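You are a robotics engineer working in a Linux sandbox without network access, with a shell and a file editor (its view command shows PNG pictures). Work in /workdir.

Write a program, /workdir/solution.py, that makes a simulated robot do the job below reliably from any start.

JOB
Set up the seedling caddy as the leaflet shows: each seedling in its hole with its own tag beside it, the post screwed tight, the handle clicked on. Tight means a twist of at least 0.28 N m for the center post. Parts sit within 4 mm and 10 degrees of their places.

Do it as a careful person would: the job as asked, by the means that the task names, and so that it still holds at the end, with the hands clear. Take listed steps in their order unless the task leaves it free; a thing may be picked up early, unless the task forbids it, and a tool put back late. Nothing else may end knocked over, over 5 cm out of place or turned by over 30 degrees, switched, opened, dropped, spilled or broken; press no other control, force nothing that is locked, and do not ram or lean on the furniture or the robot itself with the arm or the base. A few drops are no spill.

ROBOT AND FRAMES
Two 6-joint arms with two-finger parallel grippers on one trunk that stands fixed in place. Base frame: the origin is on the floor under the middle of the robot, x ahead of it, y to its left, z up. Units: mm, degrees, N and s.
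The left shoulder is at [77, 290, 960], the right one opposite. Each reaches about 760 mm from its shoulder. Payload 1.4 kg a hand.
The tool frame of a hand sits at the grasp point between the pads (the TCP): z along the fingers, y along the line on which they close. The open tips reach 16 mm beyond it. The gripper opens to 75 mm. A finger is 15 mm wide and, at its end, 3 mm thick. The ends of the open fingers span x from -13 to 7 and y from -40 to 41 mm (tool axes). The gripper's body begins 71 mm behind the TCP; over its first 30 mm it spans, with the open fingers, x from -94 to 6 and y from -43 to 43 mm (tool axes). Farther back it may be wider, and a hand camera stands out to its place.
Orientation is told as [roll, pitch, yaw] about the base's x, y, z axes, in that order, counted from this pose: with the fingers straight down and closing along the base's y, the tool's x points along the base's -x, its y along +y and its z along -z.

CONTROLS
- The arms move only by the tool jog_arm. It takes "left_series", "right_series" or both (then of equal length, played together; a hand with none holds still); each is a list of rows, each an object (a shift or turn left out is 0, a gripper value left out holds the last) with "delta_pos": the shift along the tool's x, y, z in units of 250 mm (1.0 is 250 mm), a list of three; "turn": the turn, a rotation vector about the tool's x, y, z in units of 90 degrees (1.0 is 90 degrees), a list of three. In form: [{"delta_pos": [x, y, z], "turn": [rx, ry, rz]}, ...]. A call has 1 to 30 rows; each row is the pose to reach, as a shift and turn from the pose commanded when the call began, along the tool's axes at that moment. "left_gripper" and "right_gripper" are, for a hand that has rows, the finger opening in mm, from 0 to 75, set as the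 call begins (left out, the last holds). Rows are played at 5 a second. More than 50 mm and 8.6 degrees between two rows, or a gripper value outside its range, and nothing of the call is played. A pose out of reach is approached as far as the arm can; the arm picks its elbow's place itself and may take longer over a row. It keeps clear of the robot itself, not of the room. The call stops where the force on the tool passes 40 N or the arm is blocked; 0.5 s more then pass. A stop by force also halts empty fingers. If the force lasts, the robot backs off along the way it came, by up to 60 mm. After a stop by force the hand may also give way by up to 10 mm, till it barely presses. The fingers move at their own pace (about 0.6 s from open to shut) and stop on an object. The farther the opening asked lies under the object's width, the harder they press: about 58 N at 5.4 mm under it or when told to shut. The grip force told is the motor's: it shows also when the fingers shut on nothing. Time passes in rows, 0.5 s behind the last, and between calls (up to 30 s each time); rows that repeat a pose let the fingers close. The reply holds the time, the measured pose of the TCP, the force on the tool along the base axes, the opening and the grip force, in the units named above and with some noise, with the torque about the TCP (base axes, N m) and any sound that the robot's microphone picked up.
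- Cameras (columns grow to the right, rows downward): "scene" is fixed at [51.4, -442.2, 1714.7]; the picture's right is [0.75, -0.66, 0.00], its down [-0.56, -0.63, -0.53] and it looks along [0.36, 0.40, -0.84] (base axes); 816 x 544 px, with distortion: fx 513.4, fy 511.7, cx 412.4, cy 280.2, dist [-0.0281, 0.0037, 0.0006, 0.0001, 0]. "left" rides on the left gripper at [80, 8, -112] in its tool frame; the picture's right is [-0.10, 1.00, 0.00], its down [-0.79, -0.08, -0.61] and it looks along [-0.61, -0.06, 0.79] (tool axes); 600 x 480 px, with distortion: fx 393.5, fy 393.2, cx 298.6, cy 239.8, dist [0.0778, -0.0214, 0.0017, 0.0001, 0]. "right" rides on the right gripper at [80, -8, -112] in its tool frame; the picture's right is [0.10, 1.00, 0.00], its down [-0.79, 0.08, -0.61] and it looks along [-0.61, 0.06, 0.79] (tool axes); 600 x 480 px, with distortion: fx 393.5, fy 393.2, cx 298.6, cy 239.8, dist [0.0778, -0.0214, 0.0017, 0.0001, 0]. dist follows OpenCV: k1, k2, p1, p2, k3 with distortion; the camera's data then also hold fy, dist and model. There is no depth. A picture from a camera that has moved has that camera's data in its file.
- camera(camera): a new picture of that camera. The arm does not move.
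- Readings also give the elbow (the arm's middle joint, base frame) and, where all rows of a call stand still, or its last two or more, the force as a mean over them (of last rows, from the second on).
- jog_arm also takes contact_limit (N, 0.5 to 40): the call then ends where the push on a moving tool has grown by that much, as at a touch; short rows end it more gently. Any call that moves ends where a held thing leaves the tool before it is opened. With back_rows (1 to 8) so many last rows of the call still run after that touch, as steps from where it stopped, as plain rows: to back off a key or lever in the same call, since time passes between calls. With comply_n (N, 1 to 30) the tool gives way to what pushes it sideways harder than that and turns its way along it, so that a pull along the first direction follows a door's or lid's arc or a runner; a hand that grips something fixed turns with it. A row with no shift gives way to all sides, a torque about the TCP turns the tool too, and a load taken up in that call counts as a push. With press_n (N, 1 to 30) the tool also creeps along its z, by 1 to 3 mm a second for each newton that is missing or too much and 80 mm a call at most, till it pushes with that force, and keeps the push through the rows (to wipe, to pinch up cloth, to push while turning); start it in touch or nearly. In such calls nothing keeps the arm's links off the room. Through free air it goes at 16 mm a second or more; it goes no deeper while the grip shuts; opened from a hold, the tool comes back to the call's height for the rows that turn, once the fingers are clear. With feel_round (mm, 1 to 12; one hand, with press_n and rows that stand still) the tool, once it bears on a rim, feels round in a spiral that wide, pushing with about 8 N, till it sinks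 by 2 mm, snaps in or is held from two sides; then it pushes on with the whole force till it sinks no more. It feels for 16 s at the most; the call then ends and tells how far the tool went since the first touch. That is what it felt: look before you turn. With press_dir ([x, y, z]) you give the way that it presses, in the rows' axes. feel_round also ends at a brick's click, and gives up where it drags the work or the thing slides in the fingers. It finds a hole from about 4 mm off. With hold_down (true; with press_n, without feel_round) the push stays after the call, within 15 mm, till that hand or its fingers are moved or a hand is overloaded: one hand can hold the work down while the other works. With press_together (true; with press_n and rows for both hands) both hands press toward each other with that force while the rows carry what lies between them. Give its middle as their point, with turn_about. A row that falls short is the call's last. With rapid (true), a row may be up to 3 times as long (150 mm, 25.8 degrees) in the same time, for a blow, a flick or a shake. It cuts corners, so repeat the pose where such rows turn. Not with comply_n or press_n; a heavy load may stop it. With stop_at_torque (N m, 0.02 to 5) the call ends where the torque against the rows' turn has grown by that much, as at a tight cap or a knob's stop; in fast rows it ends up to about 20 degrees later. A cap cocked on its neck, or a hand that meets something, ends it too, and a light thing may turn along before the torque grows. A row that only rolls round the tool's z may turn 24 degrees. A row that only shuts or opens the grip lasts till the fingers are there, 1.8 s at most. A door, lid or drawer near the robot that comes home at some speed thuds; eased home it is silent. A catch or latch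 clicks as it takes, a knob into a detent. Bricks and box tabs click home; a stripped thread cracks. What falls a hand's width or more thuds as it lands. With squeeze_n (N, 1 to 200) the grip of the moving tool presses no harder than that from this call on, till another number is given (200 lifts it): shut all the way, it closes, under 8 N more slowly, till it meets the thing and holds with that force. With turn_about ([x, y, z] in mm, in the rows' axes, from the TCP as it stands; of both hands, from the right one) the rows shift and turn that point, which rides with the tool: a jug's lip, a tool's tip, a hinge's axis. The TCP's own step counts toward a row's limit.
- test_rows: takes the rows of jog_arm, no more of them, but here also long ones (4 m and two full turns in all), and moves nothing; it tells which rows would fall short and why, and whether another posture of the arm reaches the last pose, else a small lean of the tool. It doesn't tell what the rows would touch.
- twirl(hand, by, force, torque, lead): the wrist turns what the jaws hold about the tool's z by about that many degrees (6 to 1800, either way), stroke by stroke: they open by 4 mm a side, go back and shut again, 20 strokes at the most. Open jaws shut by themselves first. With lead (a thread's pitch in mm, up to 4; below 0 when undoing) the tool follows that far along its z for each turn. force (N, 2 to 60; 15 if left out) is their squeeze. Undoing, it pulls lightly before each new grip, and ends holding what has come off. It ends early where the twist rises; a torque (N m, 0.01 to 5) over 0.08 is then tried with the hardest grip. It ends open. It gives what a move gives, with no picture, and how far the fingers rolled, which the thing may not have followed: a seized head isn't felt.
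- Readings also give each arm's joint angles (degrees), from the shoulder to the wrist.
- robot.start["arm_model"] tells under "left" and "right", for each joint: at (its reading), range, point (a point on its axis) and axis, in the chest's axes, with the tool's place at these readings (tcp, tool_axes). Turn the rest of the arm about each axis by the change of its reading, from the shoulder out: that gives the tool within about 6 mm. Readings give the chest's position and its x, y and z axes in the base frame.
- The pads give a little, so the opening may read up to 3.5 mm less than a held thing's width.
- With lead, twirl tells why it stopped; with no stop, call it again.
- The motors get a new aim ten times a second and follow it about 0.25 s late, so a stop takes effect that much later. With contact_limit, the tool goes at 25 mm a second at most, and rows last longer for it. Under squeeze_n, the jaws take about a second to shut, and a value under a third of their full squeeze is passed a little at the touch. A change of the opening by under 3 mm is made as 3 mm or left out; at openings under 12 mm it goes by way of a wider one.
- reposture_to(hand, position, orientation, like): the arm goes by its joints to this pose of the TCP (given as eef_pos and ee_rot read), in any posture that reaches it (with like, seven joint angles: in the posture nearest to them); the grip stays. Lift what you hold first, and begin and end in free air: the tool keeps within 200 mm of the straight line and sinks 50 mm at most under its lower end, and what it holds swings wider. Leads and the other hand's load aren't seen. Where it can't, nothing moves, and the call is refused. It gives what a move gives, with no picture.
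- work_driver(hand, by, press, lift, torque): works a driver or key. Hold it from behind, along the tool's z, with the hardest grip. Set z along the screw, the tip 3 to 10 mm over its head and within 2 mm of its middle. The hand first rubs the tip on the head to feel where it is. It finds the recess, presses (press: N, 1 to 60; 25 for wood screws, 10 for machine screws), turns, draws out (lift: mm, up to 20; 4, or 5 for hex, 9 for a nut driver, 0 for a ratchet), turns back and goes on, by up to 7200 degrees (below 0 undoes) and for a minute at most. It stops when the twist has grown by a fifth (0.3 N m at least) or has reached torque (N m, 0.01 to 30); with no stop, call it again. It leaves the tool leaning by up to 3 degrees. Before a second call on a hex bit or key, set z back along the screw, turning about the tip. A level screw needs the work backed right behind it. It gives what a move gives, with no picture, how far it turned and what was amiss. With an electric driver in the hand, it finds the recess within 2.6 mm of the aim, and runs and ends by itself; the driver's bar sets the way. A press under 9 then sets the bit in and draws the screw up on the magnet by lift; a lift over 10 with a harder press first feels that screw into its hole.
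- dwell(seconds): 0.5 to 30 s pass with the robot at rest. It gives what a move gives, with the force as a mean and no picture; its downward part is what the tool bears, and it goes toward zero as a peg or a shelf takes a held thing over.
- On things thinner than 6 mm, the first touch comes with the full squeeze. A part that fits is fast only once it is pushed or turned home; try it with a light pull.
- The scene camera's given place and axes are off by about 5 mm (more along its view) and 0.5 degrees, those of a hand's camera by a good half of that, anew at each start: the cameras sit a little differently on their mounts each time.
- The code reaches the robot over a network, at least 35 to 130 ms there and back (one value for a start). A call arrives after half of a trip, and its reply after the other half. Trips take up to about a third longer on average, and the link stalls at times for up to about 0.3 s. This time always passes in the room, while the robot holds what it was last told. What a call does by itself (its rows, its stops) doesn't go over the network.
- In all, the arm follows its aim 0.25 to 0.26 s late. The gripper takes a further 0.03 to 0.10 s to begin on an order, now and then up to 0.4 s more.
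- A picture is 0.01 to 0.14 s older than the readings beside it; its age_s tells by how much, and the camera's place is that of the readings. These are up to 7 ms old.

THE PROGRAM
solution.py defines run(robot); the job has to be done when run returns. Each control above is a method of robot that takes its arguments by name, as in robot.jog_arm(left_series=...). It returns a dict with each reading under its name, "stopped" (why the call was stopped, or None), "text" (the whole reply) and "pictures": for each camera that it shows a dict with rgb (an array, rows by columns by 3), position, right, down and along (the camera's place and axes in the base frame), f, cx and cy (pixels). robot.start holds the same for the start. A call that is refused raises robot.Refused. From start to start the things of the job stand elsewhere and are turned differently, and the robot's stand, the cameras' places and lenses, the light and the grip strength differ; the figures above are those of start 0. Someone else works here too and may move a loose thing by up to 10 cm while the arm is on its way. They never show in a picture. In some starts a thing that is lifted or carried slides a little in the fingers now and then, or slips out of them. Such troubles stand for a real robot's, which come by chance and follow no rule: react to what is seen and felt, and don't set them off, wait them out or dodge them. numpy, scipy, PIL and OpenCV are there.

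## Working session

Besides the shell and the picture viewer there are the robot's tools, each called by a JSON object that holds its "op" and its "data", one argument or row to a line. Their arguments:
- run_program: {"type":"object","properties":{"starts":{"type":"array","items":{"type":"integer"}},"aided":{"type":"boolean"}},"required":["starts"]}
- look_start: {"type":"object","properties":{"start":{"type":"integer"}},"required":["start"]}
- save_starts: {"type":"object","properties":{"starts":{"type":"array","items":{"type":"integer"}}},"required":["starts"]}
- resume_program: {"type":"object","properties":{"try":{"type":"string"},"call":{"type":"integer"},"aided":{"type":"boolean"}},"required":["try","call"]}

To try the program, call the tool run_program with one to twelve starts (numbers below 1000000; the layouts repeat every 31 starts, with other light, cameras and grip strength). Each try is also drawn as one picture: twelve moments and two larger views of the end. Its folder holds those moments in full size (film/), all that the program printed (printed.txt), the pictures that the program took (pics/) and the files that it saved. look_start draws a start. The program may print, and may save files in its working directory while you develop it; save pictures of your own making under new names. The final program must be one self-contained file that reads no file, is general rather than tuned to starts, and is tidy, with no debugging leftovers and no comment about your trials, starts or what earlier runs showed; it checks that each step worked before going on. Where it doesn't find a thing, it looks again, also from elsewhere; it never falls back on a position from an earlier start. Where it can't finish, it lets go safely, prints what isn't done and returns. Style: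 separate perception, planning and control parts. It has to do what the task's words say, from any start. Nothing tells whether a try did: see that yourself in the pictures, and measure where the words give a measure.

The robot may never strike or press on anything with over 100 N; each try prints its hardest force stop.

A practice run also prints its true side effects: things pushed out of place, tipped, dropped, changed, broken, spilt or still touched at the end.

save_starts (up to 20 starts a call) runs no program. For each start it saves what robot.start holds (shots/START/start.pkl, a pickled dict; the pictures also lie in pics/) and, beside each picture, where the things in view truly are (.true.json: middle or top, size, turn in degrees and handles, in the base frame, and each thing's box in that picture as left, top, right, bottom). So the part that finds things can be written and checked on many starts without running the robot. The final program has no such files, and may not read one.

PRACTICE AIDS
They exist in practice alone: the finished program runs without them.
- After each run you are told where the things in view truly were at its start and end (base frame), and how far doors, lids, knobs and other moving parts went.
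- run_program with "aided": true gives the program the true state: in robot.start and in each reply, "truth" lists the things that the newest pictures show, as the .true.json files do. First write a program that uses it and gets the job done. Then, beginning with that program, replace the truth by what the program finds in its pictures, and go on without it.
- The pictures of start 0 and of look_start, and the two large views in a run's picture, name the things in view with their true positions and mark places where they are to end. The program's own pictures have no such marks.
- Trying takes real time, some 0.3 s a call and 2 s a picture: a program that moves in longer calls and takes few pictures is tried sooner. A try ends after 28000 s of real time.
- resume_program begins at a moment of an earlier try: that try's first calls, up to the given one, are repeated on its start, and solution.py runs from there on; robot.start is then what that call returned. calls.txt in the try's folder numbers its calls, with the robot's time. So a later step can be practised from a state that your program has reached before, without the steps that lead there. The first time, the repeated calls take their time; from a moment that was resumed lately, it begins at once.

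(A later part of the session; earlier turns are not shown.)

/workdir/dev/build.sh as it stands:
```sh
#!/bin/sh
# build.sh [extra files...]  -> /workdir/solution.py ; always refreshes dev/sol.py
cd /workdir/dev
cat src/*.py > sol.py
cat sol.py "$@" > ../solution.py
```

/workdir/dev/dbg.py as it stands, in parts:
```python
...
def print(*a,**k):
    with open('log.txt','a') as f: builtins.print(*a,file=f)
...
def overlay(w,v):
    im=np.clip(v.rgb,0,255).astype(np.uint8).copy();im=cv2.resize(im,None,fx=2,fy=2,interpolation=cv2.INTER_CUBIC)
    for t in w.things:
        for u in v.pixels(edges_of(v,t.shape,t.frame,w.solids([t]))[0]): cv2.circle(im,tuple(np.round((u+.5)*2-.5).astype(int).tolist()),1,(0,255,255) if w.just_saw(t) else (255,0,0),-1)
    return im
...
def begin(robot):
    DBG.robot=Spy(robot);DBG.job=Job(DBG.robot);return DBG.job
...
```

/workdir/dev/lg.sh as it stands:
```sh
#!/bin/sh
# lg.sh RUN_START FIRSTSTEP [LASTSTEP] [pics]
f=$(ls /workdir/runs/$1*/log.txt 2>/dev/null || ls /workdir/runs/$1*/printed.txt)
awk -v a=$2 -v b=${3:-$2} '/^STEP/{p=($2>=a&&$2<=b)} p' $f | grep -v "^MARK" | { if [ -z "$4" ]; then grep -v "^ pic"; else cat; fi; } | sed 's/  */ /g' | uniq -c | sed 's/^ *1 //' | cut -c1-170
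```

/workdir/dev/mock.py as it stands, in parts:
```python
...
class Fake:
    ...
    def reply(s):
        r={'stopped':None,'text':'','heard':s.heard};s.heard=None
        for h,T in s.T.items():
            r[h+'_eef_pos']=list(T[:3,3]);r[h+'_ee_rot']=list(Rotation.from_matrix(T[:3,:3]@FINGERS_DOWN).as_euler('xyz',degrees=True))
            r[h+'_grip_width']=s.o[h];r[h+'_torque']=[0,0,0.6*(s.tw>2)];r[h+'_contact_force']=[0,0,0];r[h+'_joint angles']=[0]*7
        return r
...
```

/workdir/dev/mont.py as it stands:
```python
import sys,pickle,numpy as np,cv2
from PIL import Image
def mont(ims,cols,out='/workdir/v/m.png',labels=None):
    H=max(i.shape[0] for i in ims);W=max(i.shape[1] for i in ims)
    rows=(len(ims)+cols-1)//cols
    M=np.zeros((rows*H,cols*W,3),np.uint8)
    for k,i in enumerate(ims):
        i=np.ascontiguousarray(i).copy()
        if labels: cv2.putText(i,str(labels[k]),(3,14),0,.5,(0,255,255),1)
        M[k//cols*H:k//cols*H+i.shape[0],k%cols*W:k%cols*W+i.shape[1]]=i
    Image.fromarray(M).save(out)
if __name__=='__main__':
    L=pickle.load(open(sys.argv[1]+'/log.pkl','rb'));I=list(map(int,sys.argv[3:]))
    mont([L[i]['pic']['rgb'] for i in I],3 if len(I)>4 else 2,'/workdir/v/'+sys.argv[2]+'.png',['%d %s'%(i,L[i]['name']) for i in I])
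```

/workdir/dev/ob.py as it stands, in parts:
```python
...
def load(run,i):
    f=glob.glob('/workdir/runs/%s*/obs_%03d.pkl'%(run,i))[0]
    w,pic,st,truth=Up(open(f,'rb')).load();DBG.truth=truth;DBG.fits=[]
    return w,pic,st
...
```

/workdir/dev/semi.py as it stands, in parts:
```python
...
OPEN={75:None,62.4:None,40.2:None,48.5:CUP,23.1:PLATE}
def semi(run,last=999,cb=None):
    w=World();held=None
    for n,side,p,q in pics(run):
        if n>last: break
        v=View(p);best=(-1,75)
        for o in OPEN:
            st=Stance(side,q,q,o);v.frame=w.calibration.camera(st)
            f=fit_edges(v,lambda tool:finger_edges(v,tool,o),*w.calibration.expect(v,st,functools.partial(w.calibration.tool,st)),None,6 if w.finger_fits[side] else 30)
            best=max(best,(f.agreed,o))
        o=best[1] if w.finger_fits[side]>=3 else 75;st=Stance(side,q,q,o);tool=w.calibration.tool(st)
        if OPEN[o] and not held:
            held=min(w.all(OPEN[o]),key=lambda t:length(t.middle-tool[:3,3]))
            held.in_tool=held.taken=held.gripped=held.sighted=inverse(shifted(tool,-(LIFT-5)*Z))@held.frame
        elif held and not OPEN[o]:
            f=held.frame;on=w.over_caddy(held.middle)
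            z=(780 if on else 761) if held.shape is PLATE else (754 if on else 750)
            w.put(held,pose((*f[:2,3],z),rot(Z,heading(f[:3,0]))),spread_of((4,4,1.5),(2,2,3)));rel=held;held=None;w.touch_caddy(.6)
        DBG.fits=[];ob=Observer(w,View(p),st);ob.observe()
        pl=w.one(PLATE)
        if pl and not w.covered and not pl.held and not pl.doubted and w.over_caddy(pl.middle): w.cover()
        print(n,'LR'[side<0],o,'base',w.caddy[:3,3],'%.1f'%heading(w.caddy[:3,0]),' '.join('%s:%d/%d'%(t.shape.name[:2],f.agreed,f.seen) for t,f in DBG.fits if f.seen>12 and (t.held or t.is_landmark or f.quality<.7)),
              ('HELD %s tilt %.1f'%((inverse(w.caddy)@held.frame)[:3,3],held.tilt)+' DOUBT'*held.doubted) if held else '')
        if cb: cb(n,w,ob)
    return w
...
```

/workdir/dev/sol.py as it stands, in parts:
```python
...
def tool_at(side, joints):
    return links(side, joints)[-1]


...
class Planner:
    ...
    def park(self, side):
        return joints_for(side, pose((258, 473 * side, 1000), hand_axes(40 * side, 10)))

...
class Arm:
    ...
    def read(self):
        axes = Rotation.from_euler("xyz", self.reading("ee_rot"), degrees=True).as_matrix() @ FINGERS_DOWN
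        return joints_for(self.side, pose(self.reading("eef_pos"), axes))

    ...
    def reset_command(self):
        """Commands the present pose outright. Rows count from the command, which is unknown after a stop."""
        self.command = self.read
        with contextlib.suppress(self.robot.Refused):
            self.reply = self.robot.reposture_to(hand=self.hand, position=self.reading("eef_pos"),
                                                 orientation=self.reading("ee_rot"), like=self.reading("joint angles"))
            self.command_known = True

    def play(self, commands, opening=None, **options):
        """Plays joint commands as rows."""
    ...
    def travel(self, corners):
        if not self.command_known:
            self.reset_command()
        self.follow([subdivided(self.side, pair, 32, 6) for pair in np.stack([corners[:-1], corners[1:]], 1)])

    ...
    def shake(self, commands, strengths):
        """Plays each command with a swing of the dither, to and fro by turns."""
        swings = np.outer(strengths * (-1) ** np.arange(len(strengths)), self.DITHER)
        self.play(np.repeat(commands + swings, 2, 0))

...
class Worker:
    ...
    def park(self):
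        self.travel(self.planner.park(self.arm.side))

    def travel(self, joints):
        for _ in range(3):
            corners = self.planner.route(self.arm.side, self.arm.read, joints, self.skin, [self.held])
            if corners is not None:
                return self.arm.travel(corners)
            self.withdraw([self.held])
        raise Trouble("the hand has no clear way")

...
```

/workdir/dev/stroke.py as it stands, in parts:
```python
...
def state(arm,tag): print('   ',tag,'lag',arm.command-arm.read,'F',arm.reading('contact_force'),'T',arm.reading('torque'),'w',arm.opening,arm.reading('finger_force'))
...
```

```bash
cd /workdir/dev; cat > t60.py <<'EOF'
from semi import *
for i in (16,24,50,100):
    w,_,_=load('041_start193',i)
    for s in (1,-1): print(i,s,w.calibration.state[30*(s<0):][:24])
EOF
python3 t60.py; python3 - <<'EOF'
import re
s=open('/workdir/dev/semi.py').read()
s=s.replace("o=best[1] if w.finger_fits[side]>=3 else 75;","o=best[1] if w.finger_fits[side]>=3 else 75;o=KNOWN.get(n,o);")
s=s.replace("def semi(","KNOWN={}\ndef semi(")
open('/workdir/dev/semi.py','w').write(s)
EOF
cat > t61.py <<'EOF'
from semi import *
import semi as S
for n in (198,200,222,225,242,246,262,264,282,285,320,322,345,347,350,356,359,363,366,381,383,386,391,394,399,416,418,421,425,427,431,435,438,454,457,465,467): KNOWN[n]=48.5
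for n in (180,189,212,215,233,236,252,255,275,277,293,298,314,333,336,370,372,405,407,442,445): KNOWN[n]=62.4
def cb(n,w,ob):
    if n>160: cv2.imwrite('/tmp/s_%d.png'%n,overlay(w,ob.view)[:760,:,::-1])
w=semi('040_start193',470,cb)
for s in (1,-1): print(w.calibration.state[30*(s<0):][:24])
EOF
python3 t61.py | tail -n +35 | cut -c1-170
```

```text
16 1 [-0.77 -0.16 -0.29  0.33 -1.42  4.09  0.    1.34  0.27  4.71  7.11  0.   -2.47  3.57 -3.35  0.02 -0.55  0.   -2.59  0.54  1.14 -0.13  0.03 -0.06]
16 -1 [-0.08  0.49 -0.42 -0.05 -1.84 -0.79  0.    1.4   0.25  4.67  7.14  0.    1.95 -3.04 -2.62 -0.22 -1.23 -0.    4.36  2.37 -3.09 -0.15  0.2  -0.01]
24 1 [-0.85 -0.15 -0.06  0.11 -1.47  4.05  0.    1.27  0.26  4.69  7.06  0.   -2.61  3.23 -2.33  0.04 -0.56  0.   -2.64  0.48  1.15 -0.15  0.05 -0.09]
24 -1 [-0.03  0.46 -0.5   0.06 -1.85 -0.79  0.    1.34  0.24  4.67  7.2   0.    2.38 -3.32 -3.15 -0.22 -1.21 -0.    4.33  2.36 -3.08 -0.16  0.21 -0.01]
50 1 [-0.8  -0.24 -0.16  0.21 -1.43  4.12  0.    1.31  0.26  4.38  7.46  0.   -2.06  3.72 -2.7   0.05 -0.48  0.   -2.63  0.52  1.07 -0.14  0.03 -0.07]
50 -1 [-0.06  0.65 -0.19 -0.29 -1.9  -0.83  0.    1.08  0.18  4.44  7.3   0.    2.23 -3.15 -1.56 -0.24 -1.25 -0.    4.27  2.34 -3.02 -0.16  0.23 -0.01]
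100 1 [-0.77 -0.12  0.01 -0.03 -1.45  4.11  0.    1.19  0.2   4.64  7.21  0.   -2.2   4.   -1.45  0.08 -0.47  0.   -2.64  0.5   1.04 -0.15  0.03 -0.1 ]
100 -1 [-0.04  0.83 -0.09 -0.42 -1.92 -0.87  0.    1.03  0.15  3.97  7.9   0.    2.46 -3.44 -0.5  -0.2  -1.3  -0.    4.3   2.59 -3.06 -0.1   0.22  0.06]
163 R 40.2 base [560.34 -12.76 749.98] 0.7 pl:297/314 
177 R 40.2 base [513.84 -18.52 750.02] -0.4 pl:17/291 pl:51/280 
180 R 62.4 base [513.84 -18.52 750.02] -0.4 se:10/32 se:52/85 se:51/84 
185 R 75 base [513.84 -18.52 750.02] -0.4  
189 R 62.4 base [513.84 -18.52 750.02] -0.4  
198 R 48.5 base [513.84 -18.52 750.02] -0.4 se:94/138 se:85/140 se:14/65 se:28/84 HELD [ 172.49 -313.71   29.43] tilt 0.2 DOUBT
200 R 48.5 base [513.7  -18.42 750.  ] -0.4 pl:85/101 se:37/107 se:49/109 HELD [41.46 77.08 48.84] tilt 0.6 DOUBT
212 R 62.4 base [513.3  -17.23 750.01] -0.3 pl:95/119 
215 R 62.4 base [513.2  -17.49 750.02] -0.3 pl:152/185 po:8/20 po:7/19 
222 R 48.5 base [513.22 -17.38 750.05] -0.3 pl:94/114 po:14/28 po:16/27 se:54/135 se:66/146 HELD [  46.03 -272.69   29.45] tilt 0.4 DOUBT
225 R 48.5 base [513.13 -17.19 750.08] -0.2 pl:128/135 se:57/154 se:87/147 HELD [45.04  0.02 45.48] tilt 0.9 DOUBT
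233 R 62.4 base [513.02 -17.24 750.11] -0.1 pl:144/164 
236 R 62.4 base [513.02 -17.24 750.11] -0.1 se:72/109 se:76/110 
242 R 48.5 base [513.02 -17.24 750.11] -0.1 se:50/97 se:52/97 HELD [ 109.99 -458.31   36.21] tilt 81.1
246 R 48.5 base [513.11 -17.23 750.12] -0.2 pl:43/43 se:40/101 se:43/102 HELD [-59.77 193.77  34.53] tilt 73.6 DOUBT
252 R 62.4 base [513.33 -17.34 750.13] -0.2 pl:61/74 se:32/197 se:37/133 
255 R 62.4 base [513.43 -17.99 750.12] -0.3 pl:221/233 
262 R 48.5 base [513.34 -17.67 750.16] -0.3 pl:103/124 po:4/16 se:82/141 se:71/134 se:12/25 se:22/32 HELD [  44.02 -188.83   29.46] tilt 0.2
264 R 48.5 base [513.09 -17.55 750.15] -0.2 pl:107/119 se:75/137 se:76/137 HELD [ 41.16 -83.64  45.46] tilt 0.4
275 R 62.4 base [513.91 -18.85 750.19] -0.3 pl:117/140 
277 R 62.4 base [513.66 -18.67 750.18] -0.3 pl:17/19 
282 R 48.5 base [513.66 -18.67 750.18] -0.3 se:82/155 se:84/155 HELD [ 149.49 -189.3    29.82] tilt 0.3
285 R 48.5 base [513.53 -18.61 750.16] -0.3 pl:95/112 po:15/32 po:17/32 se:87/155 se:89/155 se:24/152 se:32/153 HELD [-42.89  83.3   54.03] tilt 0.5
293 R 62.4 base [513.86 -18.43 750.17] -0.5 pl:114/129 po:18/37 po:21/37 se:30/123 se:32/122 
298 L 62.4 base [513.54 -18.36 750.15] -0.6 pl:128/133 se:10/95 
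310 L 75 base [513.57 -18.07 750.13] -0.5 pl:162/190 se:10/56 se:13/54 
314 L 62.4 base [513.4  -18.34 750.15] -0.6 pl:197/213 po:26/40 
320 L 48.5 base [513.54 -18.25 750.15] -0.6 pl:98/112 se:90/120 se:89/121 HELD [-31.52 163.51  31.66] tilt 0.9
322 L 48.5 base [513.72 -18.08 750.13] -0.5 pl:157/164 se:85/128 se:83/128 HELD [-41.51  -3.91  40.71] tilt 1.1
333 L 62.4 base [512.95 -18.81 750.16] -0.6 pl:161/174 
336 R 62.4 base [512.95 -18.81 750.16] -0.6  
345 R 48.5 base [512.95 -18.81 750.16] -0.6 se:60/145 se:94/156 HELD [ 102.19 -346.79   28.62] tilt 5.0
347 R 48.5 base [512.95 -18.81 750.16] -0.6 se:86/156 se:87/148 HELD [  28.01 -307.7     5.96] tilt 3.7
350 R 48.5 base [512.95 -18.81 750.16] -0.6 se:71/124 se:73/126 HELD [  30.54 -309.11  -10.89] tilt 3.5
356 R 48.5 base [513.28 -18.71 750.15] -0.5 pl:91/108 se:83/157 se:83/157 HELD [  26.54 -295.71    5.81] tilt 5.6
359 R 48.5 base [513.26 -18.68 750.15] -0.6 pl:35/39 se:68/129 se:70/126 HELD [  33.59 -300.62  -11.07] tilt 4.9
363 R 48.5 base [513.26 -18.89 750.13] -0.5 pl:36/53 se:97/156 se:108/144 HELD [  33.26 -178.39    3.51] tilt 3.6
366 R 48.5 base [513.15 -18.72 750.13] -0.5 pl:41/47 se:80/126 se:79/126 HELD [  37.04 -180.95   -8.21] tilt 4.5
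370 R 62.4 base [512.99 -17.29 750.13] -0.5 pl:75/85 ta:11/20 ta:11/20 
372 R 62.4 base [513.44 -17.5  750.13] -0.5 pl:175/191 
381 R 48.5 base [513.13 -17.26 750.17] -0.5 pl:116/119 se:74/124 se:75/126 HELD [  33.56 -182.86   28.87] tilt 0.2
383 R 48.5 base [513.27 -17.33 750.18] -0.5 pl:55/57 se:85/132 se:93/130 HELD [  24.08 -181.52    6.36] tilt 1.6
386 R 48.5 base [513.27 -17.33 750.18] -0.5 pl:6/43 se:61/106 se:72/109 HELD [  25.4  -183.81   -7.35] tilt 2.7
391 R 48.5 base [513.27 -17.33 750.18] -0.5 pl:12/15 se:79/126 se:94/131 HELD [  26.45 -173.77    1.22] tilt 2.7
394 R 48.5 base [513.31 -17.38 750.16] -0.5 pl:12/13 se:74/108 se:74/104 HELD [  24.79 -174.88  -14.35] tilt 2.8
399 R 48.5 base [513.36 -17.85 750.18] -0.5 pl:30/32 se:72/118 se:74/119 HELD [  28.98 -184.96   -3.77] tilt 4.7
405 R 62.4 base [513.23 -16.62 750.18] -0.4 pl:27/27 se:19/56 
407 R 62.4 base [513.23 -16.62 750.18] -0.4 pl:0/14 
416 R 48.5 base [513.3  -16.68 750.18] -0.4 pl:19/19 se:84/120 se:98/126 HELD [  18.62 -185.34   22.39] tilt 1.3
418 R 48.5 base [513.21 -16.59 750.18] -0.4 pl:20/20 se:90/120 se:96/125 HELD [  21.91 -187.26    1.26] tilt 1.4
421 R 48.5 base [513.31 -16.66 750.18] -0.4 pl:22/22 se:55/96 se:53/104 HELD [  21.34 -187.96  -16.8 ] tilt 1.3
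425 R 48.5 base [513.31 -16.66 750.18] -0.4 se:56/131 se:77/128 HELD [  33.94 -296.84    6.2 ] tilt 1.7
427 R 48.5 base [513.31 -16.66 750.18] -0.4 se:77/122 se:85/120 HELD [  33.46 -297.15    6.67] tilt 1.4
431 R 48.5 base [513.31 -16.66 750.18] -0.4 se:62/97 se:66/98 HELD [  32.2  -300.22  -14.79] tilt 2.7
435 R 48.5 base [513.31 -16.66 750.18] -0.4 se:65/130 se:63/118 ta:44/63 HELD [  22.77 -299.23    3.34] tilt 2.7
438 R 48.5 base [513.31 -16.66 750.18] -0.4 se:49/97 se:63/93 HELD [  26.8  -293.58  -10.15] tilt 8.5
442 R 62.4 base [513.31 -16.66 750.18] -0.4 se:20/54 ta:2/13 
445 R 62.4 base [513.31 -16.66 750.18] -0.4  
454 R 48.5 base [513.31 -16.66 750.18] -0.4 se:79/122 se:86/130 HELD [  22.81 -311.95   29.88] tilt 1.9
457 R 48.5 base [512.29 -16.74 750.19] -0.2 pl:78/96 se:82/117 se:84/117 HELD [-46.18 -87.13  34.13] tilt 0.5
465 R 48.5 base [512.29 -16.74 750.19] -0.2 pl:15/86 se:21/86 se:29/91 HELD [-42.96 -69.61  -0.11] tilt 2.8 DOUBT
467 R 48.5 base [515.37 -21.11 750.  ] 0.2 pl:21/91 pl:69/90 se:23/50 se:21/85 se:31/92 HELD [-45.83 -65.3    0.79] tilt 2.9 DOUBT
[-1.01 -0.75  0.2   0.34 -1.41  4.25  0.    1.55  0.2   4.51  6.54  0.   -4.16  2.02 -4.18  0.08 -0.55  0.   -2.74  0.81  1.4  -0.07  0.06  0.02]
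[ 0.15  0.26 -0.37  0.15 -1.74 -0.75  0.    1.47  0.2   4.48  6.65  0.    1.51 -3.35 -3.64 -0.17 -1.24  0.    4.22  2.1  -2.58 -0.22  0.2  -0.07]
```

```bash
cd /workdir/dev; ./lg.sh 041_start193 3 8 pics | grep -v "before\|^STEP" | cut -c1-140 | head -70; python3 - <<'EOF'
import cv2,numpy as np
from mont import mont
N=(264,282,345,347,350,418)
mont([cv2.imread('/tmp/s_%d.png'%n)[130:680,330:860,::-1] for n in N],3,labels=N)
EOF
```

```text
 pic 24 c85 R 0.3s 16 SeSeSeSe | se:58/84 se:57/86 
PLAN t=180 mustard seedling R cost 1.6 tilt 39>40 az 7>28 [43. 80. 4.] 
 pic 25 c93 R 0.6s 16 SeSe | se:43/82 se:65/117 
 width 44.0 5.9 [-2.37 0. -0.49 0. 0. 0. ]
 held mustard seedling UNSEEN [ 112.64 -315.36 29.61] yaw 6.5 tilt 2.2 true [ 113. -317. 76.] yaw -70.0 tilt 2 err [ 1.3 1.35 -2.42]
 pic 26 c95 R 0.6s 16 Pl | pl:90/98 se:80/141 se:86/141 
 peck [0. 0.] [-1.02 1.13] 5.6 [-1.1, 0.3, 0.4]
 down [0.42 2.94 0.9 ] [4.0, 2.0, 1.4]
 pic 27 c106 R 0.1s 16 PlSe | pl:124/133 
 after mustard seedling seen [-2.25 74.76 4.57] yaw 25.6 tilt 1.3 true [-1. 75. 49.] yaw -53.0 tilt 0 err [-0.35 0.16 -0.44]
 pic 28 c109 R 0.2s 16 SeSeSeSeTa | 
PLAN t=234 collard seedling R cost 1.0 tilt 30>30 az -75>43 [43. 0. 4.] 
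 pic 29 c116 R 0.8s 16 SeSeSeTa | se:39/57 se:36/58 se:17/27 se:86/128 se:86/128 
 width 46.0 3.1 [-2.11 -0.36 1.45 0.23 -0.31 -0.96]
 held collard seedling seen [ -11.15 -276.31 33.03] yaw 0.2 tilt 1.0 true [ -11. -276. 77.] yaw -88.0 tilt 1 err [ 0.59 -0.03 0.02]
 pic 30 c118 R 0.7s 16 PlSeSe | pl:143/147 se:103/142 se:104/142 
 peck [0. 0.] [-0.03 -0.41] 7.8 [3.2, 1.0, 0.3]
 down [ 2.64 -0.23 -0.23] [0.0, 0.0, 1.0]
 pic 31 c128 R 0.2s 16 PlSeSe | pl:180/194 
 after collard seedling seen [-4.7 -2.91 4. ] yaw 117.3 tilt 0.3 true [-5. -2. 48.] yaw 30.0 tilt 0 err [ 0.09 -0.89 -0. ]
 pic 32 c131 R 0.1s 16 Se | 
PLAN t=285 kohlrabi seedling R cost 18.7 tilt 44>42 az -42>-15 [-62.47 198.74 17.34] STOPOVER
 pic 33 c139 R 0.5s 16 Se | se:55/80 se:56/79 
 width 44.5 4.8 [ 0.33 -1.43 -0.96 -1.5 8.15 -1.39]
 held kohlrabi seedling seen [ 45.56 -454.59 32.08] yaw 131.3 tilt 87.5 true [ 50. -499. 35.] yaw -1.0 tilt 81 err [ 0.47 0.73 -0.97]
 pic 34 c142 R 0.5s 16 HaPlSeSe | pl:41/48 se:40/86 se:50/100 
 down [ 1.36 0.11 -4.74] [2.2, 1.9, 0.4]
 pic 35 c148 R 0.3s 16 HaPlSeSeSe | pl:61/76 se:63/98 se:64/98 
 after kohlrabi seedling seen [-107.25 167.17 17.22] yaw -148.5 tilt 81.5 true [-72. 191. 23.] yaw 116.0 tilt 80 err [ 1.78 -0.97 0.74]
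 pic 36 c150 R 0.2s 16 SePlSeSeSeSe | pl:44/47 
PLAN t=331 kohlrabi seedling R cost 0.5 tilt 20>20 az -53>43 [ 43. -80. 4.] 
 pic 37 c158 R 0.6s 16 SePlSeSeSe | pl:22/22 se:84/134 se:84/134 
 width 44.0 6.1 [-2.66 0.31 -3.57 -0.36 0.65 -0.07]
 held kohlrabi seedling seen [ -12.3 -190.94 35.5 ] yaw -8.7 tilt 1.0 true [ -12. -191. 78.] yaw -100.0 tilt 1 err [ 0.37 -0.28 1.49]
 pic 38 c160 R 0.7s 16 PlSeSeSe | pl:156/166 se:85/134 se:91/134 se:11/17 
 peck [0. 0.] [-1.37 0.33] 8.1 [0.2, 0.0, 0.1]
 down [-0.4 0.12 0.16] [3.4, 1.9, 1.7]
 pic 39 c168 R 0.2s 16 PlSeSeSeSe | pl:200/203 
 after kohlrabi seedling seen [ -8.05 -83.87 4.15] yaw 87.8 tilt 0.1 true [ -9. -84. 48.] yaw -1.0 tilt 0 err [0.84 0.12 0.15]
 pic 40 c170 R 0.1s 16 SePlSeSeSe | pl:25/27 
PLAN t=372 collard seedling R cost 1.4 tilt 35>35 az 14>43 [-43. 80. 4.] 
 pic 41 c176 R 0.6s 16 SePlSeSeSe | se:96/144 se:99/144 
 width 45.9 3.4 [-2.18 0.77 -2.15 -1.13 -0.76 0.72]
 held collard seedling seen [ 89.75 -193.51 29.93] yaw -1.2 tilt 1.5 true [ 91. -192. 73.] yaw 91.0 tilt 2 err [-0.38 -2.31 0.92]
 pic 42 c178 R 0.7s 16 HaSePlSeSeSeSe | pl:105/108 po:0/14 se:96/139 se:91/139 
 peck [0. 0.] [-0.04 -1.53] 8.3 [-0.2, -0.5, 1.5]
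 down [2.9 1.5 1.89] [2.6, 3.0, 2.9]
 pic 43 c189 R 0.3s 16 HaSePlSeSeSe | pl:121/135 po:0/17 se:27/54 se:27/53 
 after collard seedling seen [-85.16 80.99 4.32] yaw 27.1 tilt 0.3 true [-86. 83. 48.] yaw 121.0 tilt 0 err [ 0.91 -1.83 0.32]
 pic 44 c193 L 0.2s 16 SePlSeSeSeSe | pl:94/105 
PLAN t=425 kohlrabi seedling L cost 3.7 tilt 34>60 az -97>-17 [-43. 0. 4.] 
 pic 45 c201 L 0.2s 16 SePlSeSeSeSe | pl:88/100 se:102/104 
 width 44.3 4.9 [ 0.27 0.84 3.35 -0.74 -0.28 0.85]
 held kohlrabi seedling seen [-107.46 166.25 46.46] yaw -150.1 tilt 78.3 true [-72. 189. 54.] yaw 115.0 tilt 80 err [ 1.57 -0.71 1.38]
 pic 46 c203 L 0.7s 16 SePlSeSeSeSeSe | pl:92/113 se:72/93 se:73/93 
 peck [0. 0.] [-1.42 -0.92] 9.5 [-0.2, -0.2, 0.2]
 down [ 0.24 -3.03 1.66] [1.4, 0.5, -1.4]
 pic 47 c213 L 0.3s 16 SePlSeSeSeSeTaSe | pl:75/100 
 after kohlrabi seedling seen [-90.27 -1.37 4.14] yaw -167.7 tilt 0.2 true [-91. -1. 48.] yaw 79.0 tilt 0 err [ 0.82 -0.45 0.14]
 pic 48 c216 R 0.1s 16 Se | 
PLAN t=480 mustard seedling R cost 0.7 tilt 25>25 az -43>-47 [-43. -80. 4.] 
 pic 49 c222 R 0.6s 16 Se | se:86/139 se:88/139 
 width 44.4 6.0 [-3.5 -0.19 1.29 0.7 -0.19 1.02]
 held mustard seedling seen [ 37.19 -350.73 32.03] yaw -14.9 tilt 0.9 true [ 37. -351. 76.] yaw -83.0 tilt 1 err [0.78 0.61 0.03]
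 pic 50 c224 R 0.8s 16 SePlSeSeSeSeTaTaSe | pl:97/107 se:110/141 se:107/141 
 peck [0. 0.] [-0.06 -0.17] 7.4 [0.8, -1.0, 0.5]
 down [1.38 0.4 0.62] [3.2, 2.5, 2.8]
 pic 51 c232 R 0.3s 16 SePlSeSeSeSeTaTaSe | pl:92/103 
 after mustard seedling seen [-92.82 -78.71 3.57] yaw -17.8 tilt 0.3 true [-94. -78. 49.] yaw -86.0 tilt 0 err [ 1.06 -0.95 -1.43]
```

View /workdir/v/m.png

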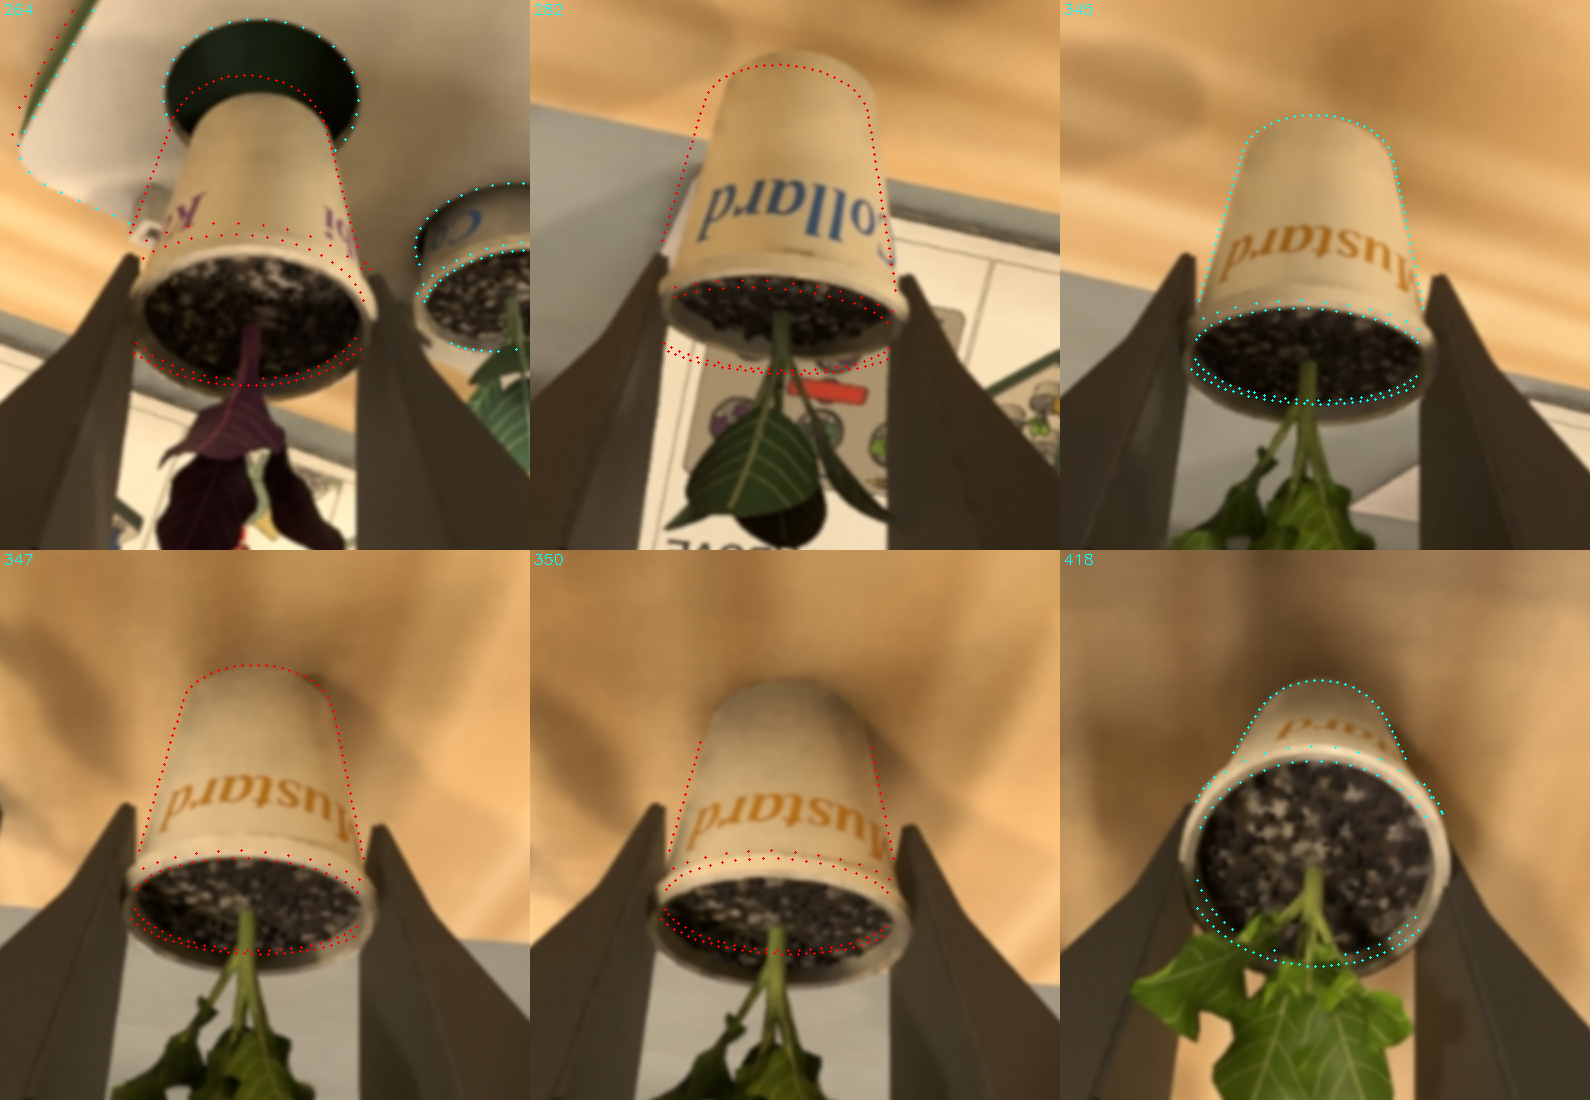

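```bash
cd /workdir/dev; cat > t62.py <<'EOF'
from ob import *
import re
for f in sorted(glob.glob('/workdir/runs/0[34]*/log.txt')):
    L=open(f).read().split('\n');run=f.split('/')[-2];pic=0;ev=[]
    for l in L:
        m=re.match(r' pic (\d+)',l)
        if m: pic=int(m[1])
        if l.startswith('   ! ') and ('left the tool' in l or 'torque grew' in l): ev.append((pic,'tool' if 'left the tool' in l else 'torq',1 if '(left hand)' in l else -1 if '(right hand)' in l else 0))
    if not ev or ev[0][1]!='tool': continue
    p0,k,side=ev[0];end=next((e[0] for e in ev[1:]),pic);B=[];A=[]
    for i in range(3,end):
        try: w,p,st=load(run,i)
        except Exception: continue
        if st.side!=side: (B if i<=p0 else A).append(np.r_[(tool_at(st.side,st.read)-tool_at(st.side,st.command))[:3,3],st.read-st.command])
    if len(A)>3 and len(B)>3: print(run,p0,side,len(B),len(A),'before',np.mean(B,0),'\n',' '*22,'after ',np.mean(A,0))
EOF
python3 t62.py 2>&1 | tail -40
```

```text
037_start146 102 -1 35 9 before [ 0.66  1.59  0.67 -0.1   0.11 -0.43  0.6   0.35  0.12] 
                        after  [-1.18  2.45 -1.35 -0.25 -0.26  0.63  0.03  0.08  0.08]
039_start176 18 1 7 5 before [ 0.79  0.88  0.1   0.01  0.14 -0.09 -0.2  -0.07 -0.06] 
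                        after  [ 5.11 -2.45 -3.71 -0.5   0.66 -0.48  0.22  0.44 -0.3 ]
```

```bash
cd /workdir/dev; cat > e6.py <<'EOF'
def run(robot):
    import builtins
    j=begin(robot)
    for side in (1,-1):
        j.arm=j.arms[side];j.park()
    L,R=j.arms[1],j.arms[-1];p=j.planner.park(-1)
    def probe(tag):
        d=[]
        for k in range(2):
            for dq in ((5,8,-6,5,5,5),(0,0,0,0,0,0)):
                R.travel(np.array([R.read,p+dq]));d.append((tool_at(-1,R.read)-tool_at(-1,p+dq))[:3,3])
        builtins.print(tag,np.array(d).round(1).tolist(),'read-cmd now',(tool_at(-1,R.read)-tool_at(-1,R.command))[:3,3])
    probe('before');probe('before')
    for k in range(3):
        q=L.command+np.outer(np.arange(1,8),(0,0,0,0,0,5*(-1)**k))
        L.play(q,stop_at_torque=0.02);builtins.print(L.reply['stopped'])
        probe('after %d'%k)
    R.reset_command();probe('reset')
EOF
./build.sh dbg.py e6.py
```

```text
(no output)
```

{"op": "run_program", "data": {
  "starts": [193],
  "aided": true
}}

```text
start 193: the program ran to its end; ended at 51 s after 32 calls; force stops 0; side effects: none; picture: runs/042_start193/film.png
truly, at the start (base frame, mm): cup plate middle [557.0, 289.0, 764.0], turned -83.0 degrees; collard seedling middle [660.0, -213.0, 794.0], turned 90.0 degrees; collard tag middle [459.0, -380.0, 778.0], turned -90.0 degrees; kohlrabi seedling middle [554.0, -210.0, 794.0], turned -100.0 degrees; kohlrabi tag middle [409.0, -380.0, 778.0], turned -90.0 degrees; mustard seedling middle [679.0, -339.0, 795.0], turned -70.0 degrees; mustard tag middle [409.0, -210.0, 778.0], turned -90.0 degrees; mustard seedling middle [601.0, -372.0, 795.0], turned -82.0 degrees; mustard tag middle [459.0, -295.0, 778.0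], turned -90.0 degrees; collard seedling middle [554.0, -296.0, 794.0], turned -88.0 degrees; collard tag middle [459.0, -210.0, 778.0], turned -90.0 degrees; kohlrabi seedling middle [617.0, -522.0, 764.0], turned -2.0 degrees; kohlrabi tag middle [409.0, -295.0, 778.0], turned -90.0 degrees; center post middle [360.0, 196.0, 757.0], turned -104.0 degrees; carry handle middle [404.0, 364.0, 761.0], turned 94.0 degrees; caddy board middle [544.0, -20.0, 754.0], turned -90.0 degrees
truly, at the end (base frame, mm): cup plate middle [557.0, 289.0, 764.0], turned -83.0 degrees; collard seedling middle [660.0, -213.0, 794.0], turned 90.0 degrees; collard tag middle [459.0, -380.0, 778.0], turned -90.0 degrees; kohlrabi seedling middle [554.0, -210.0, 794.0], turned -100.0 degrees; kohlrabi tag middle [409.0, -380.0, 778.0], turned -90.0 degrees; mustard seedling middle [679.0, -339.0, 795.0], turned -70.0 degrees; mustard tag middle [409.0, -210.0, 778.0], turned -90.0 degrees; mustard seedling middle [601.0, -372.0, 795.0], turned -82.0 degrees; mustard tag middle [459.0, -295.0, 778.0], turned -90.0 degrees; collard seedling middle [554.0, -296.0, 794.0], turned -88.0 degrees; collard tag middle [459.0, -210.0, 778.0], turned -90.0 degrees; kohlrabi seedling middle [617.0, -522.0, 764.0], turned -2.0 degrees; kohlrabi tag middle [409.0, -295.0, 778.0], turned -90.0 degrees; center post middle [360.0, 196.0, 757.0], turned -104.0 degrees; carry handle middle [404.0, 364.0, 761.0], turned 94.0 degrees
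before [[0.5, 0.4, -0.2], [0.6, -1.1, 3.2], [0.5, 0.2, 0.1], [0.6, -0.6, 2.5]] read-cmd now [-0.16  0.29 -0.92]
before [[0.5, 1.0, 0.3], [0.6, -1.7, 2.8], [1.2, 0.5, 0.1], [0.8, -0.6, 2.9]] read-cmd now [ 0.04  0.29 -0.52]
None
after 0 [[0.8, 0.8, 0.8], [0.4, -1.1, 3.5], [0.8, 0.2, -0.2], [0.9, -1.0, 3.3]] read-cmd now [ 0.14 -0.11 -0.12]
None
after 1 [[0.7, 1.1, 0.3], [0.8, -0.6, 3.0], [0.2, 0.4, 0.4], [1.1, -0.0, 3.5]] read-cmd now [0.34 0.89 0.08]
None
after 2 [[1.1, 0.5, 0.4], [1.5, -1.0, 3.8], [1.1, 1.2, 0.1], [0.4, -0.5, 3.3]] read-cmd now [-0.36  0.39 -0.12]
reset [[0.4, 0.3, 0.1], [1.3, -0.8, 3.2], [-0.2, 0.8, -0.3], [0.6, -1.2, 3.1]] read-cmd now [-0.16 -0.31 -0.32]
```

```bash
cd /workdir/dev; python3 - <<'EOF'
import glob
L=open('/workdir/runs/040_start193/calls.txt').read().split('\n')
P=sorted(glob.glob('/workdir/runs/040_start193/pics/*.png'))[3:]
C=[l for l in L if 'camera' in l]
for p,c in zip(P,C):
    if '298_' in p or '336_' in p:
        i=int(c.split()[0]);print(p,' | '.join(L[i-5:i+12]))
EOF
cat > e7.py <<'EOF'
def run(robot):
    import builtins
    j=begin(robot);R=j.arms[-1];p=j.planner.park(-1);q0=R.read
    builtins.print('read-park',q0-p,(tool_at(-1,q0)-tool_at(-1,p))[:3,3])
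    d=[]
    for k in range(3):
        R.shake(q0,np.linspace(2.2,0.3,12));d.append(R.read-p)
        builtins.print('settled-park',R.read-p,(tool_at(-1,R.read)-tool_at(-1,p))[:3,3])
EOF
./build.sh dbg.py e7.py
```

```text
/workdir/runs/040_start193/pics/298_left.png 249 514.8 s camera | 250 523.7 s jog_arm | 251 528.1 s jog_arm | 252 529.9 s jog_arm | 253 529.9 s camera | 254 532.7 s jog_arm | 255 535.7 s jog_arm | 256 538.6 s jog_arm | 257 541.2 s jog_arm | 258 542.4 s jog_arm | 259 545.1 s jog_arm | 260 545.9 s jog_arm | 261 547.7 s jog_arm | 262 550.2 s jog_arm | 263 552.2 s jog_arm | 264 554.0 s jog_arm | 265 554.0 s camera
/workdir/runs/040_start193/pics/336_right.png 285 598.3 s jog_arm | 286 598.4 s camera | 287 605.3 s jog_arm | 288 609.4 s jog_arm | 289 609.5 s camera | 290 612.0 s jog_arm | 291 614.9 s jog_arm | 292 617.9 s jog_arm | 293 620.9 s jog_arm | 294 623.4 s jog_arm | 295 624.6 s jog_arm | 296 626.9 s jog_arm | 297 626.9 s camera | 298 636.4 s jog_arm | 299 636.4 s camera | 300 638.6 s jog_arm | 301 640.8 s jog_arm
```

{"op": "resume_program", "data": {
  "try": "040_start193",
  "call": 259
}}

```text
start 193: the program ran to its end; ended at 561 s after 3 calls; force stops 0; side effects: caddy plant5 is still touched; picture: runs/043_start193/film.png
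truly, at the start (base frame, mm): cup plate middle [557.0, 289.0, 764.0], turned -83.0 degrees; collard seedling middle [660.0, -213.0, 794.0], turned 90.0 degrees; collard tag middle [459.0, -380.0, 778.0], turned -90.0 degrees; kohlrabi seedling middle [554.0, -210.0, 794.0], turned -100.0 degrees; kohlrabi tag middle [409.0, -380.0, 778.0], turned -90.0 degrees; mustard seedling middle [679.0, -339.0, 795.0], turned -70.0 degrees; mustard tag middle [409.0, -210.0, 778.0], turned -90.0 degrees; mustard seedling middle [601.0, -372.0, 795.0], turned -82.0 degrees; mustard tag middle [459.0, -295.0, 778.0], turned -90.0 degrees; collard seedling middle [554.0, -296.0, 794.0], turned -88.0 degrees; collard tag middle [459.0, -210.0, 778.0], turned -90.0 degrees; kohlrabi seedling middle [617.0, -522.0, 764.0], turned -2.0 degrees; kohlrabi tag middle [409.0, -295.0, 778.0], turned -90.0 degrees; center post middle [360.0, 196.0, 757.0], turned -104.0 degrees; carry handle middle [404.0, 364.0, 761.0], turned 94.0 degrees; caddy board middle [544.0, -20.0, 754.0], turned -90.0 degrees
truly, at the end (base frame, mm): cup plate middle [514.0, -21.0, 783.0], turned -91.0 degrees; collard tag middle [459.0, -380.0, 778.0], turned -90.0 degrees; kohlrabi seedling middle [556.0, -102.0, 798.0], turned -152.0 degrees; kohlrabi tag middle [409.0, -380.0, 778.0], turned -90.0 degrees; mustard seedling middle [557.0, 59.0, 799.0], turned -95.0 degrees; mustard tag middle [409.0, -210.0, 778.0], turned -90.0 degrees; mustard seedling middle [601.0, -372.0, 795.0], turned -82.0 degrees; mustard tag middle [459.0, -295.0, 778.0], turned -90.0 degrees; collard seedling middle [556.0, -21.0, 798.0], turned -149.0 degrees; collard tag middle [459.0, -210.0, 778.0], turned -90.0 degrees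; kohlrabi tag middle [409.0, -295.0, 778.0], turned -90.0 degrees; center post middle [360.0, 196.0, 757.0], turned -104.0 degrees; carry handle middle [404.0, 364.0, 761.0], turned 94.0 degrees; green drip tray middle [514.0, -22.0, 780.0], turned -91.0 degrees; caddy board middle [544.0, -20.0, 754.0], turned -90.0 degrees; leaflet middle [851.0, -17.0, 873.0], turned -93.0 degrees
read-park [ 0.24 -0.47  0.25  0.02  0.39  0.53] [-0.8  1.2  0.9]
settled-park [ 0.06 -0.46  0.35  0.    0.28  0.46] [-1.4  1.   0.4]
settled-park [ 0.1  -0.22  0.14  0.17  0.35  0.3 ] [-1.3  0.7  0.3]
settled-park [ 0.17 -0.48  0.23  0.24  0.38  0.46] [-1.7  1.5  1. ]
```

{"op": "resume_program", "data": {
  "try": "040_start193",
  "call": 265
}}

```text
start 193: the program ran to its end; ended at 570 s after 3 calls; force stops 0; side effects: none; picture: runs/044_start193/film.png
truly, at the start (base frame, mm): cup plate middle [557.0, 289.0, 764.0], turned -83.0 degrees; collard seedling middle [660.0, -213.0, 794.0], turned 90.0 degrees; collard tag middle [459.0, -380.0, 778.0], turned -90.0 degrees; kohlrabi seedling middle [554.0, -210.0, 794.0], turned -100.0 degrees; kohlrabi tag middle [409.0, -380.0, 778.0], turned -90.0 degrees; mustard seedling middle [679.0, -339.0, 795.0], turned -70.0 degrees; mustard tag middle [409.0, -210.0, 778.0], turned -90.0 degrees; mustard seedling middle [601.0, -372.0, 795.0], turned -82.0 degrees; mustard tag middle [459.0, -295.0, 778.0], turned -90.0 degrees; collard seedling middle [554.0, -296.0, 794.0], turned -88.0 degrees; collard tag middle [459.0, -210.0, 778.0], turned -90.0 degrees; kohlrabi seedling middle [617.0, -522.0, 764.0], turned -2.0 degrees; kohlrabi tag middle [409.0, -295.0, 778.0], turned -90.0 degrees;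 center post middle [360.0, 196.0, 757.0], turned -104.0 degrees; carry handle middle [404.0, 364.0, 761.0], turned 94.0 degrees; caddy board middle [544.0, -20.0, 754.0], turned -90.0 degrees
truly, at the end (base frame, mm): cup plate middle [514.0, -21.0, 783.0], turned -91.0 degrees; collard seedling middle [471.0, 62.0, 798.0], turned 124.0 degrees; collard tag middle [459.0, -380.0, 778.0], turned -90.0 degrees; kohlrabi seedling middle [556.0, -102.0, 798.0], turned -152.0 degrees; kohlrabi tag middle [409.0, -380.0, 778.0], turned -90.0 degrees; mustard seedling middle [557.0, 59.0, 799.0], turned -95.0 degrees; mustard tag middle [409.0, -210.0, 778.0], turned -90.0 degrees; mustard seedling middle [601.0, -372.0, 795.0], turned -82.0 degrees; mustard tag middle [459.0, -295.0, 778.0], turned -90.0 degrees; collard seedling middle [556.0, -21.0, 798.0], turned -149.0 degrees; collard tag middle [459.0, -210.0, 778.0], turned -90.0 degrees; kohlrabi seedling middle [490.0, 147.0, 794.0], turned 37.0 degrees; kohlrabi tag middle [409.0, -295.0, 778.0], turned -90.0 degrees; center post middle [360.0, 196.0, 757.0], turned -104.0 degrees; carry handle middle [404.0, 364.0, 761.0], turned 94.0 degrees; green drip tray middle [514.0, -22.0, 780.0], turned -91.0 degrees
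read-park [ 0.27 -0.44  0.2   0.04  0.4   0.56] [-0.6  1.2  1. ]
settled-park [ 0.03 -0.29  0.21  0.17  0.16  0.32] [-1.4  1.1  0.3]
settled-park [ 0.15 -0.21  0.11  0.19  0.28  0.45] [-0.9  1.1  0.4]
settled-park [ 0.09 -0.3   0.22  0.07  0.18  0.48] [-0.9  1.1  0.3]
```

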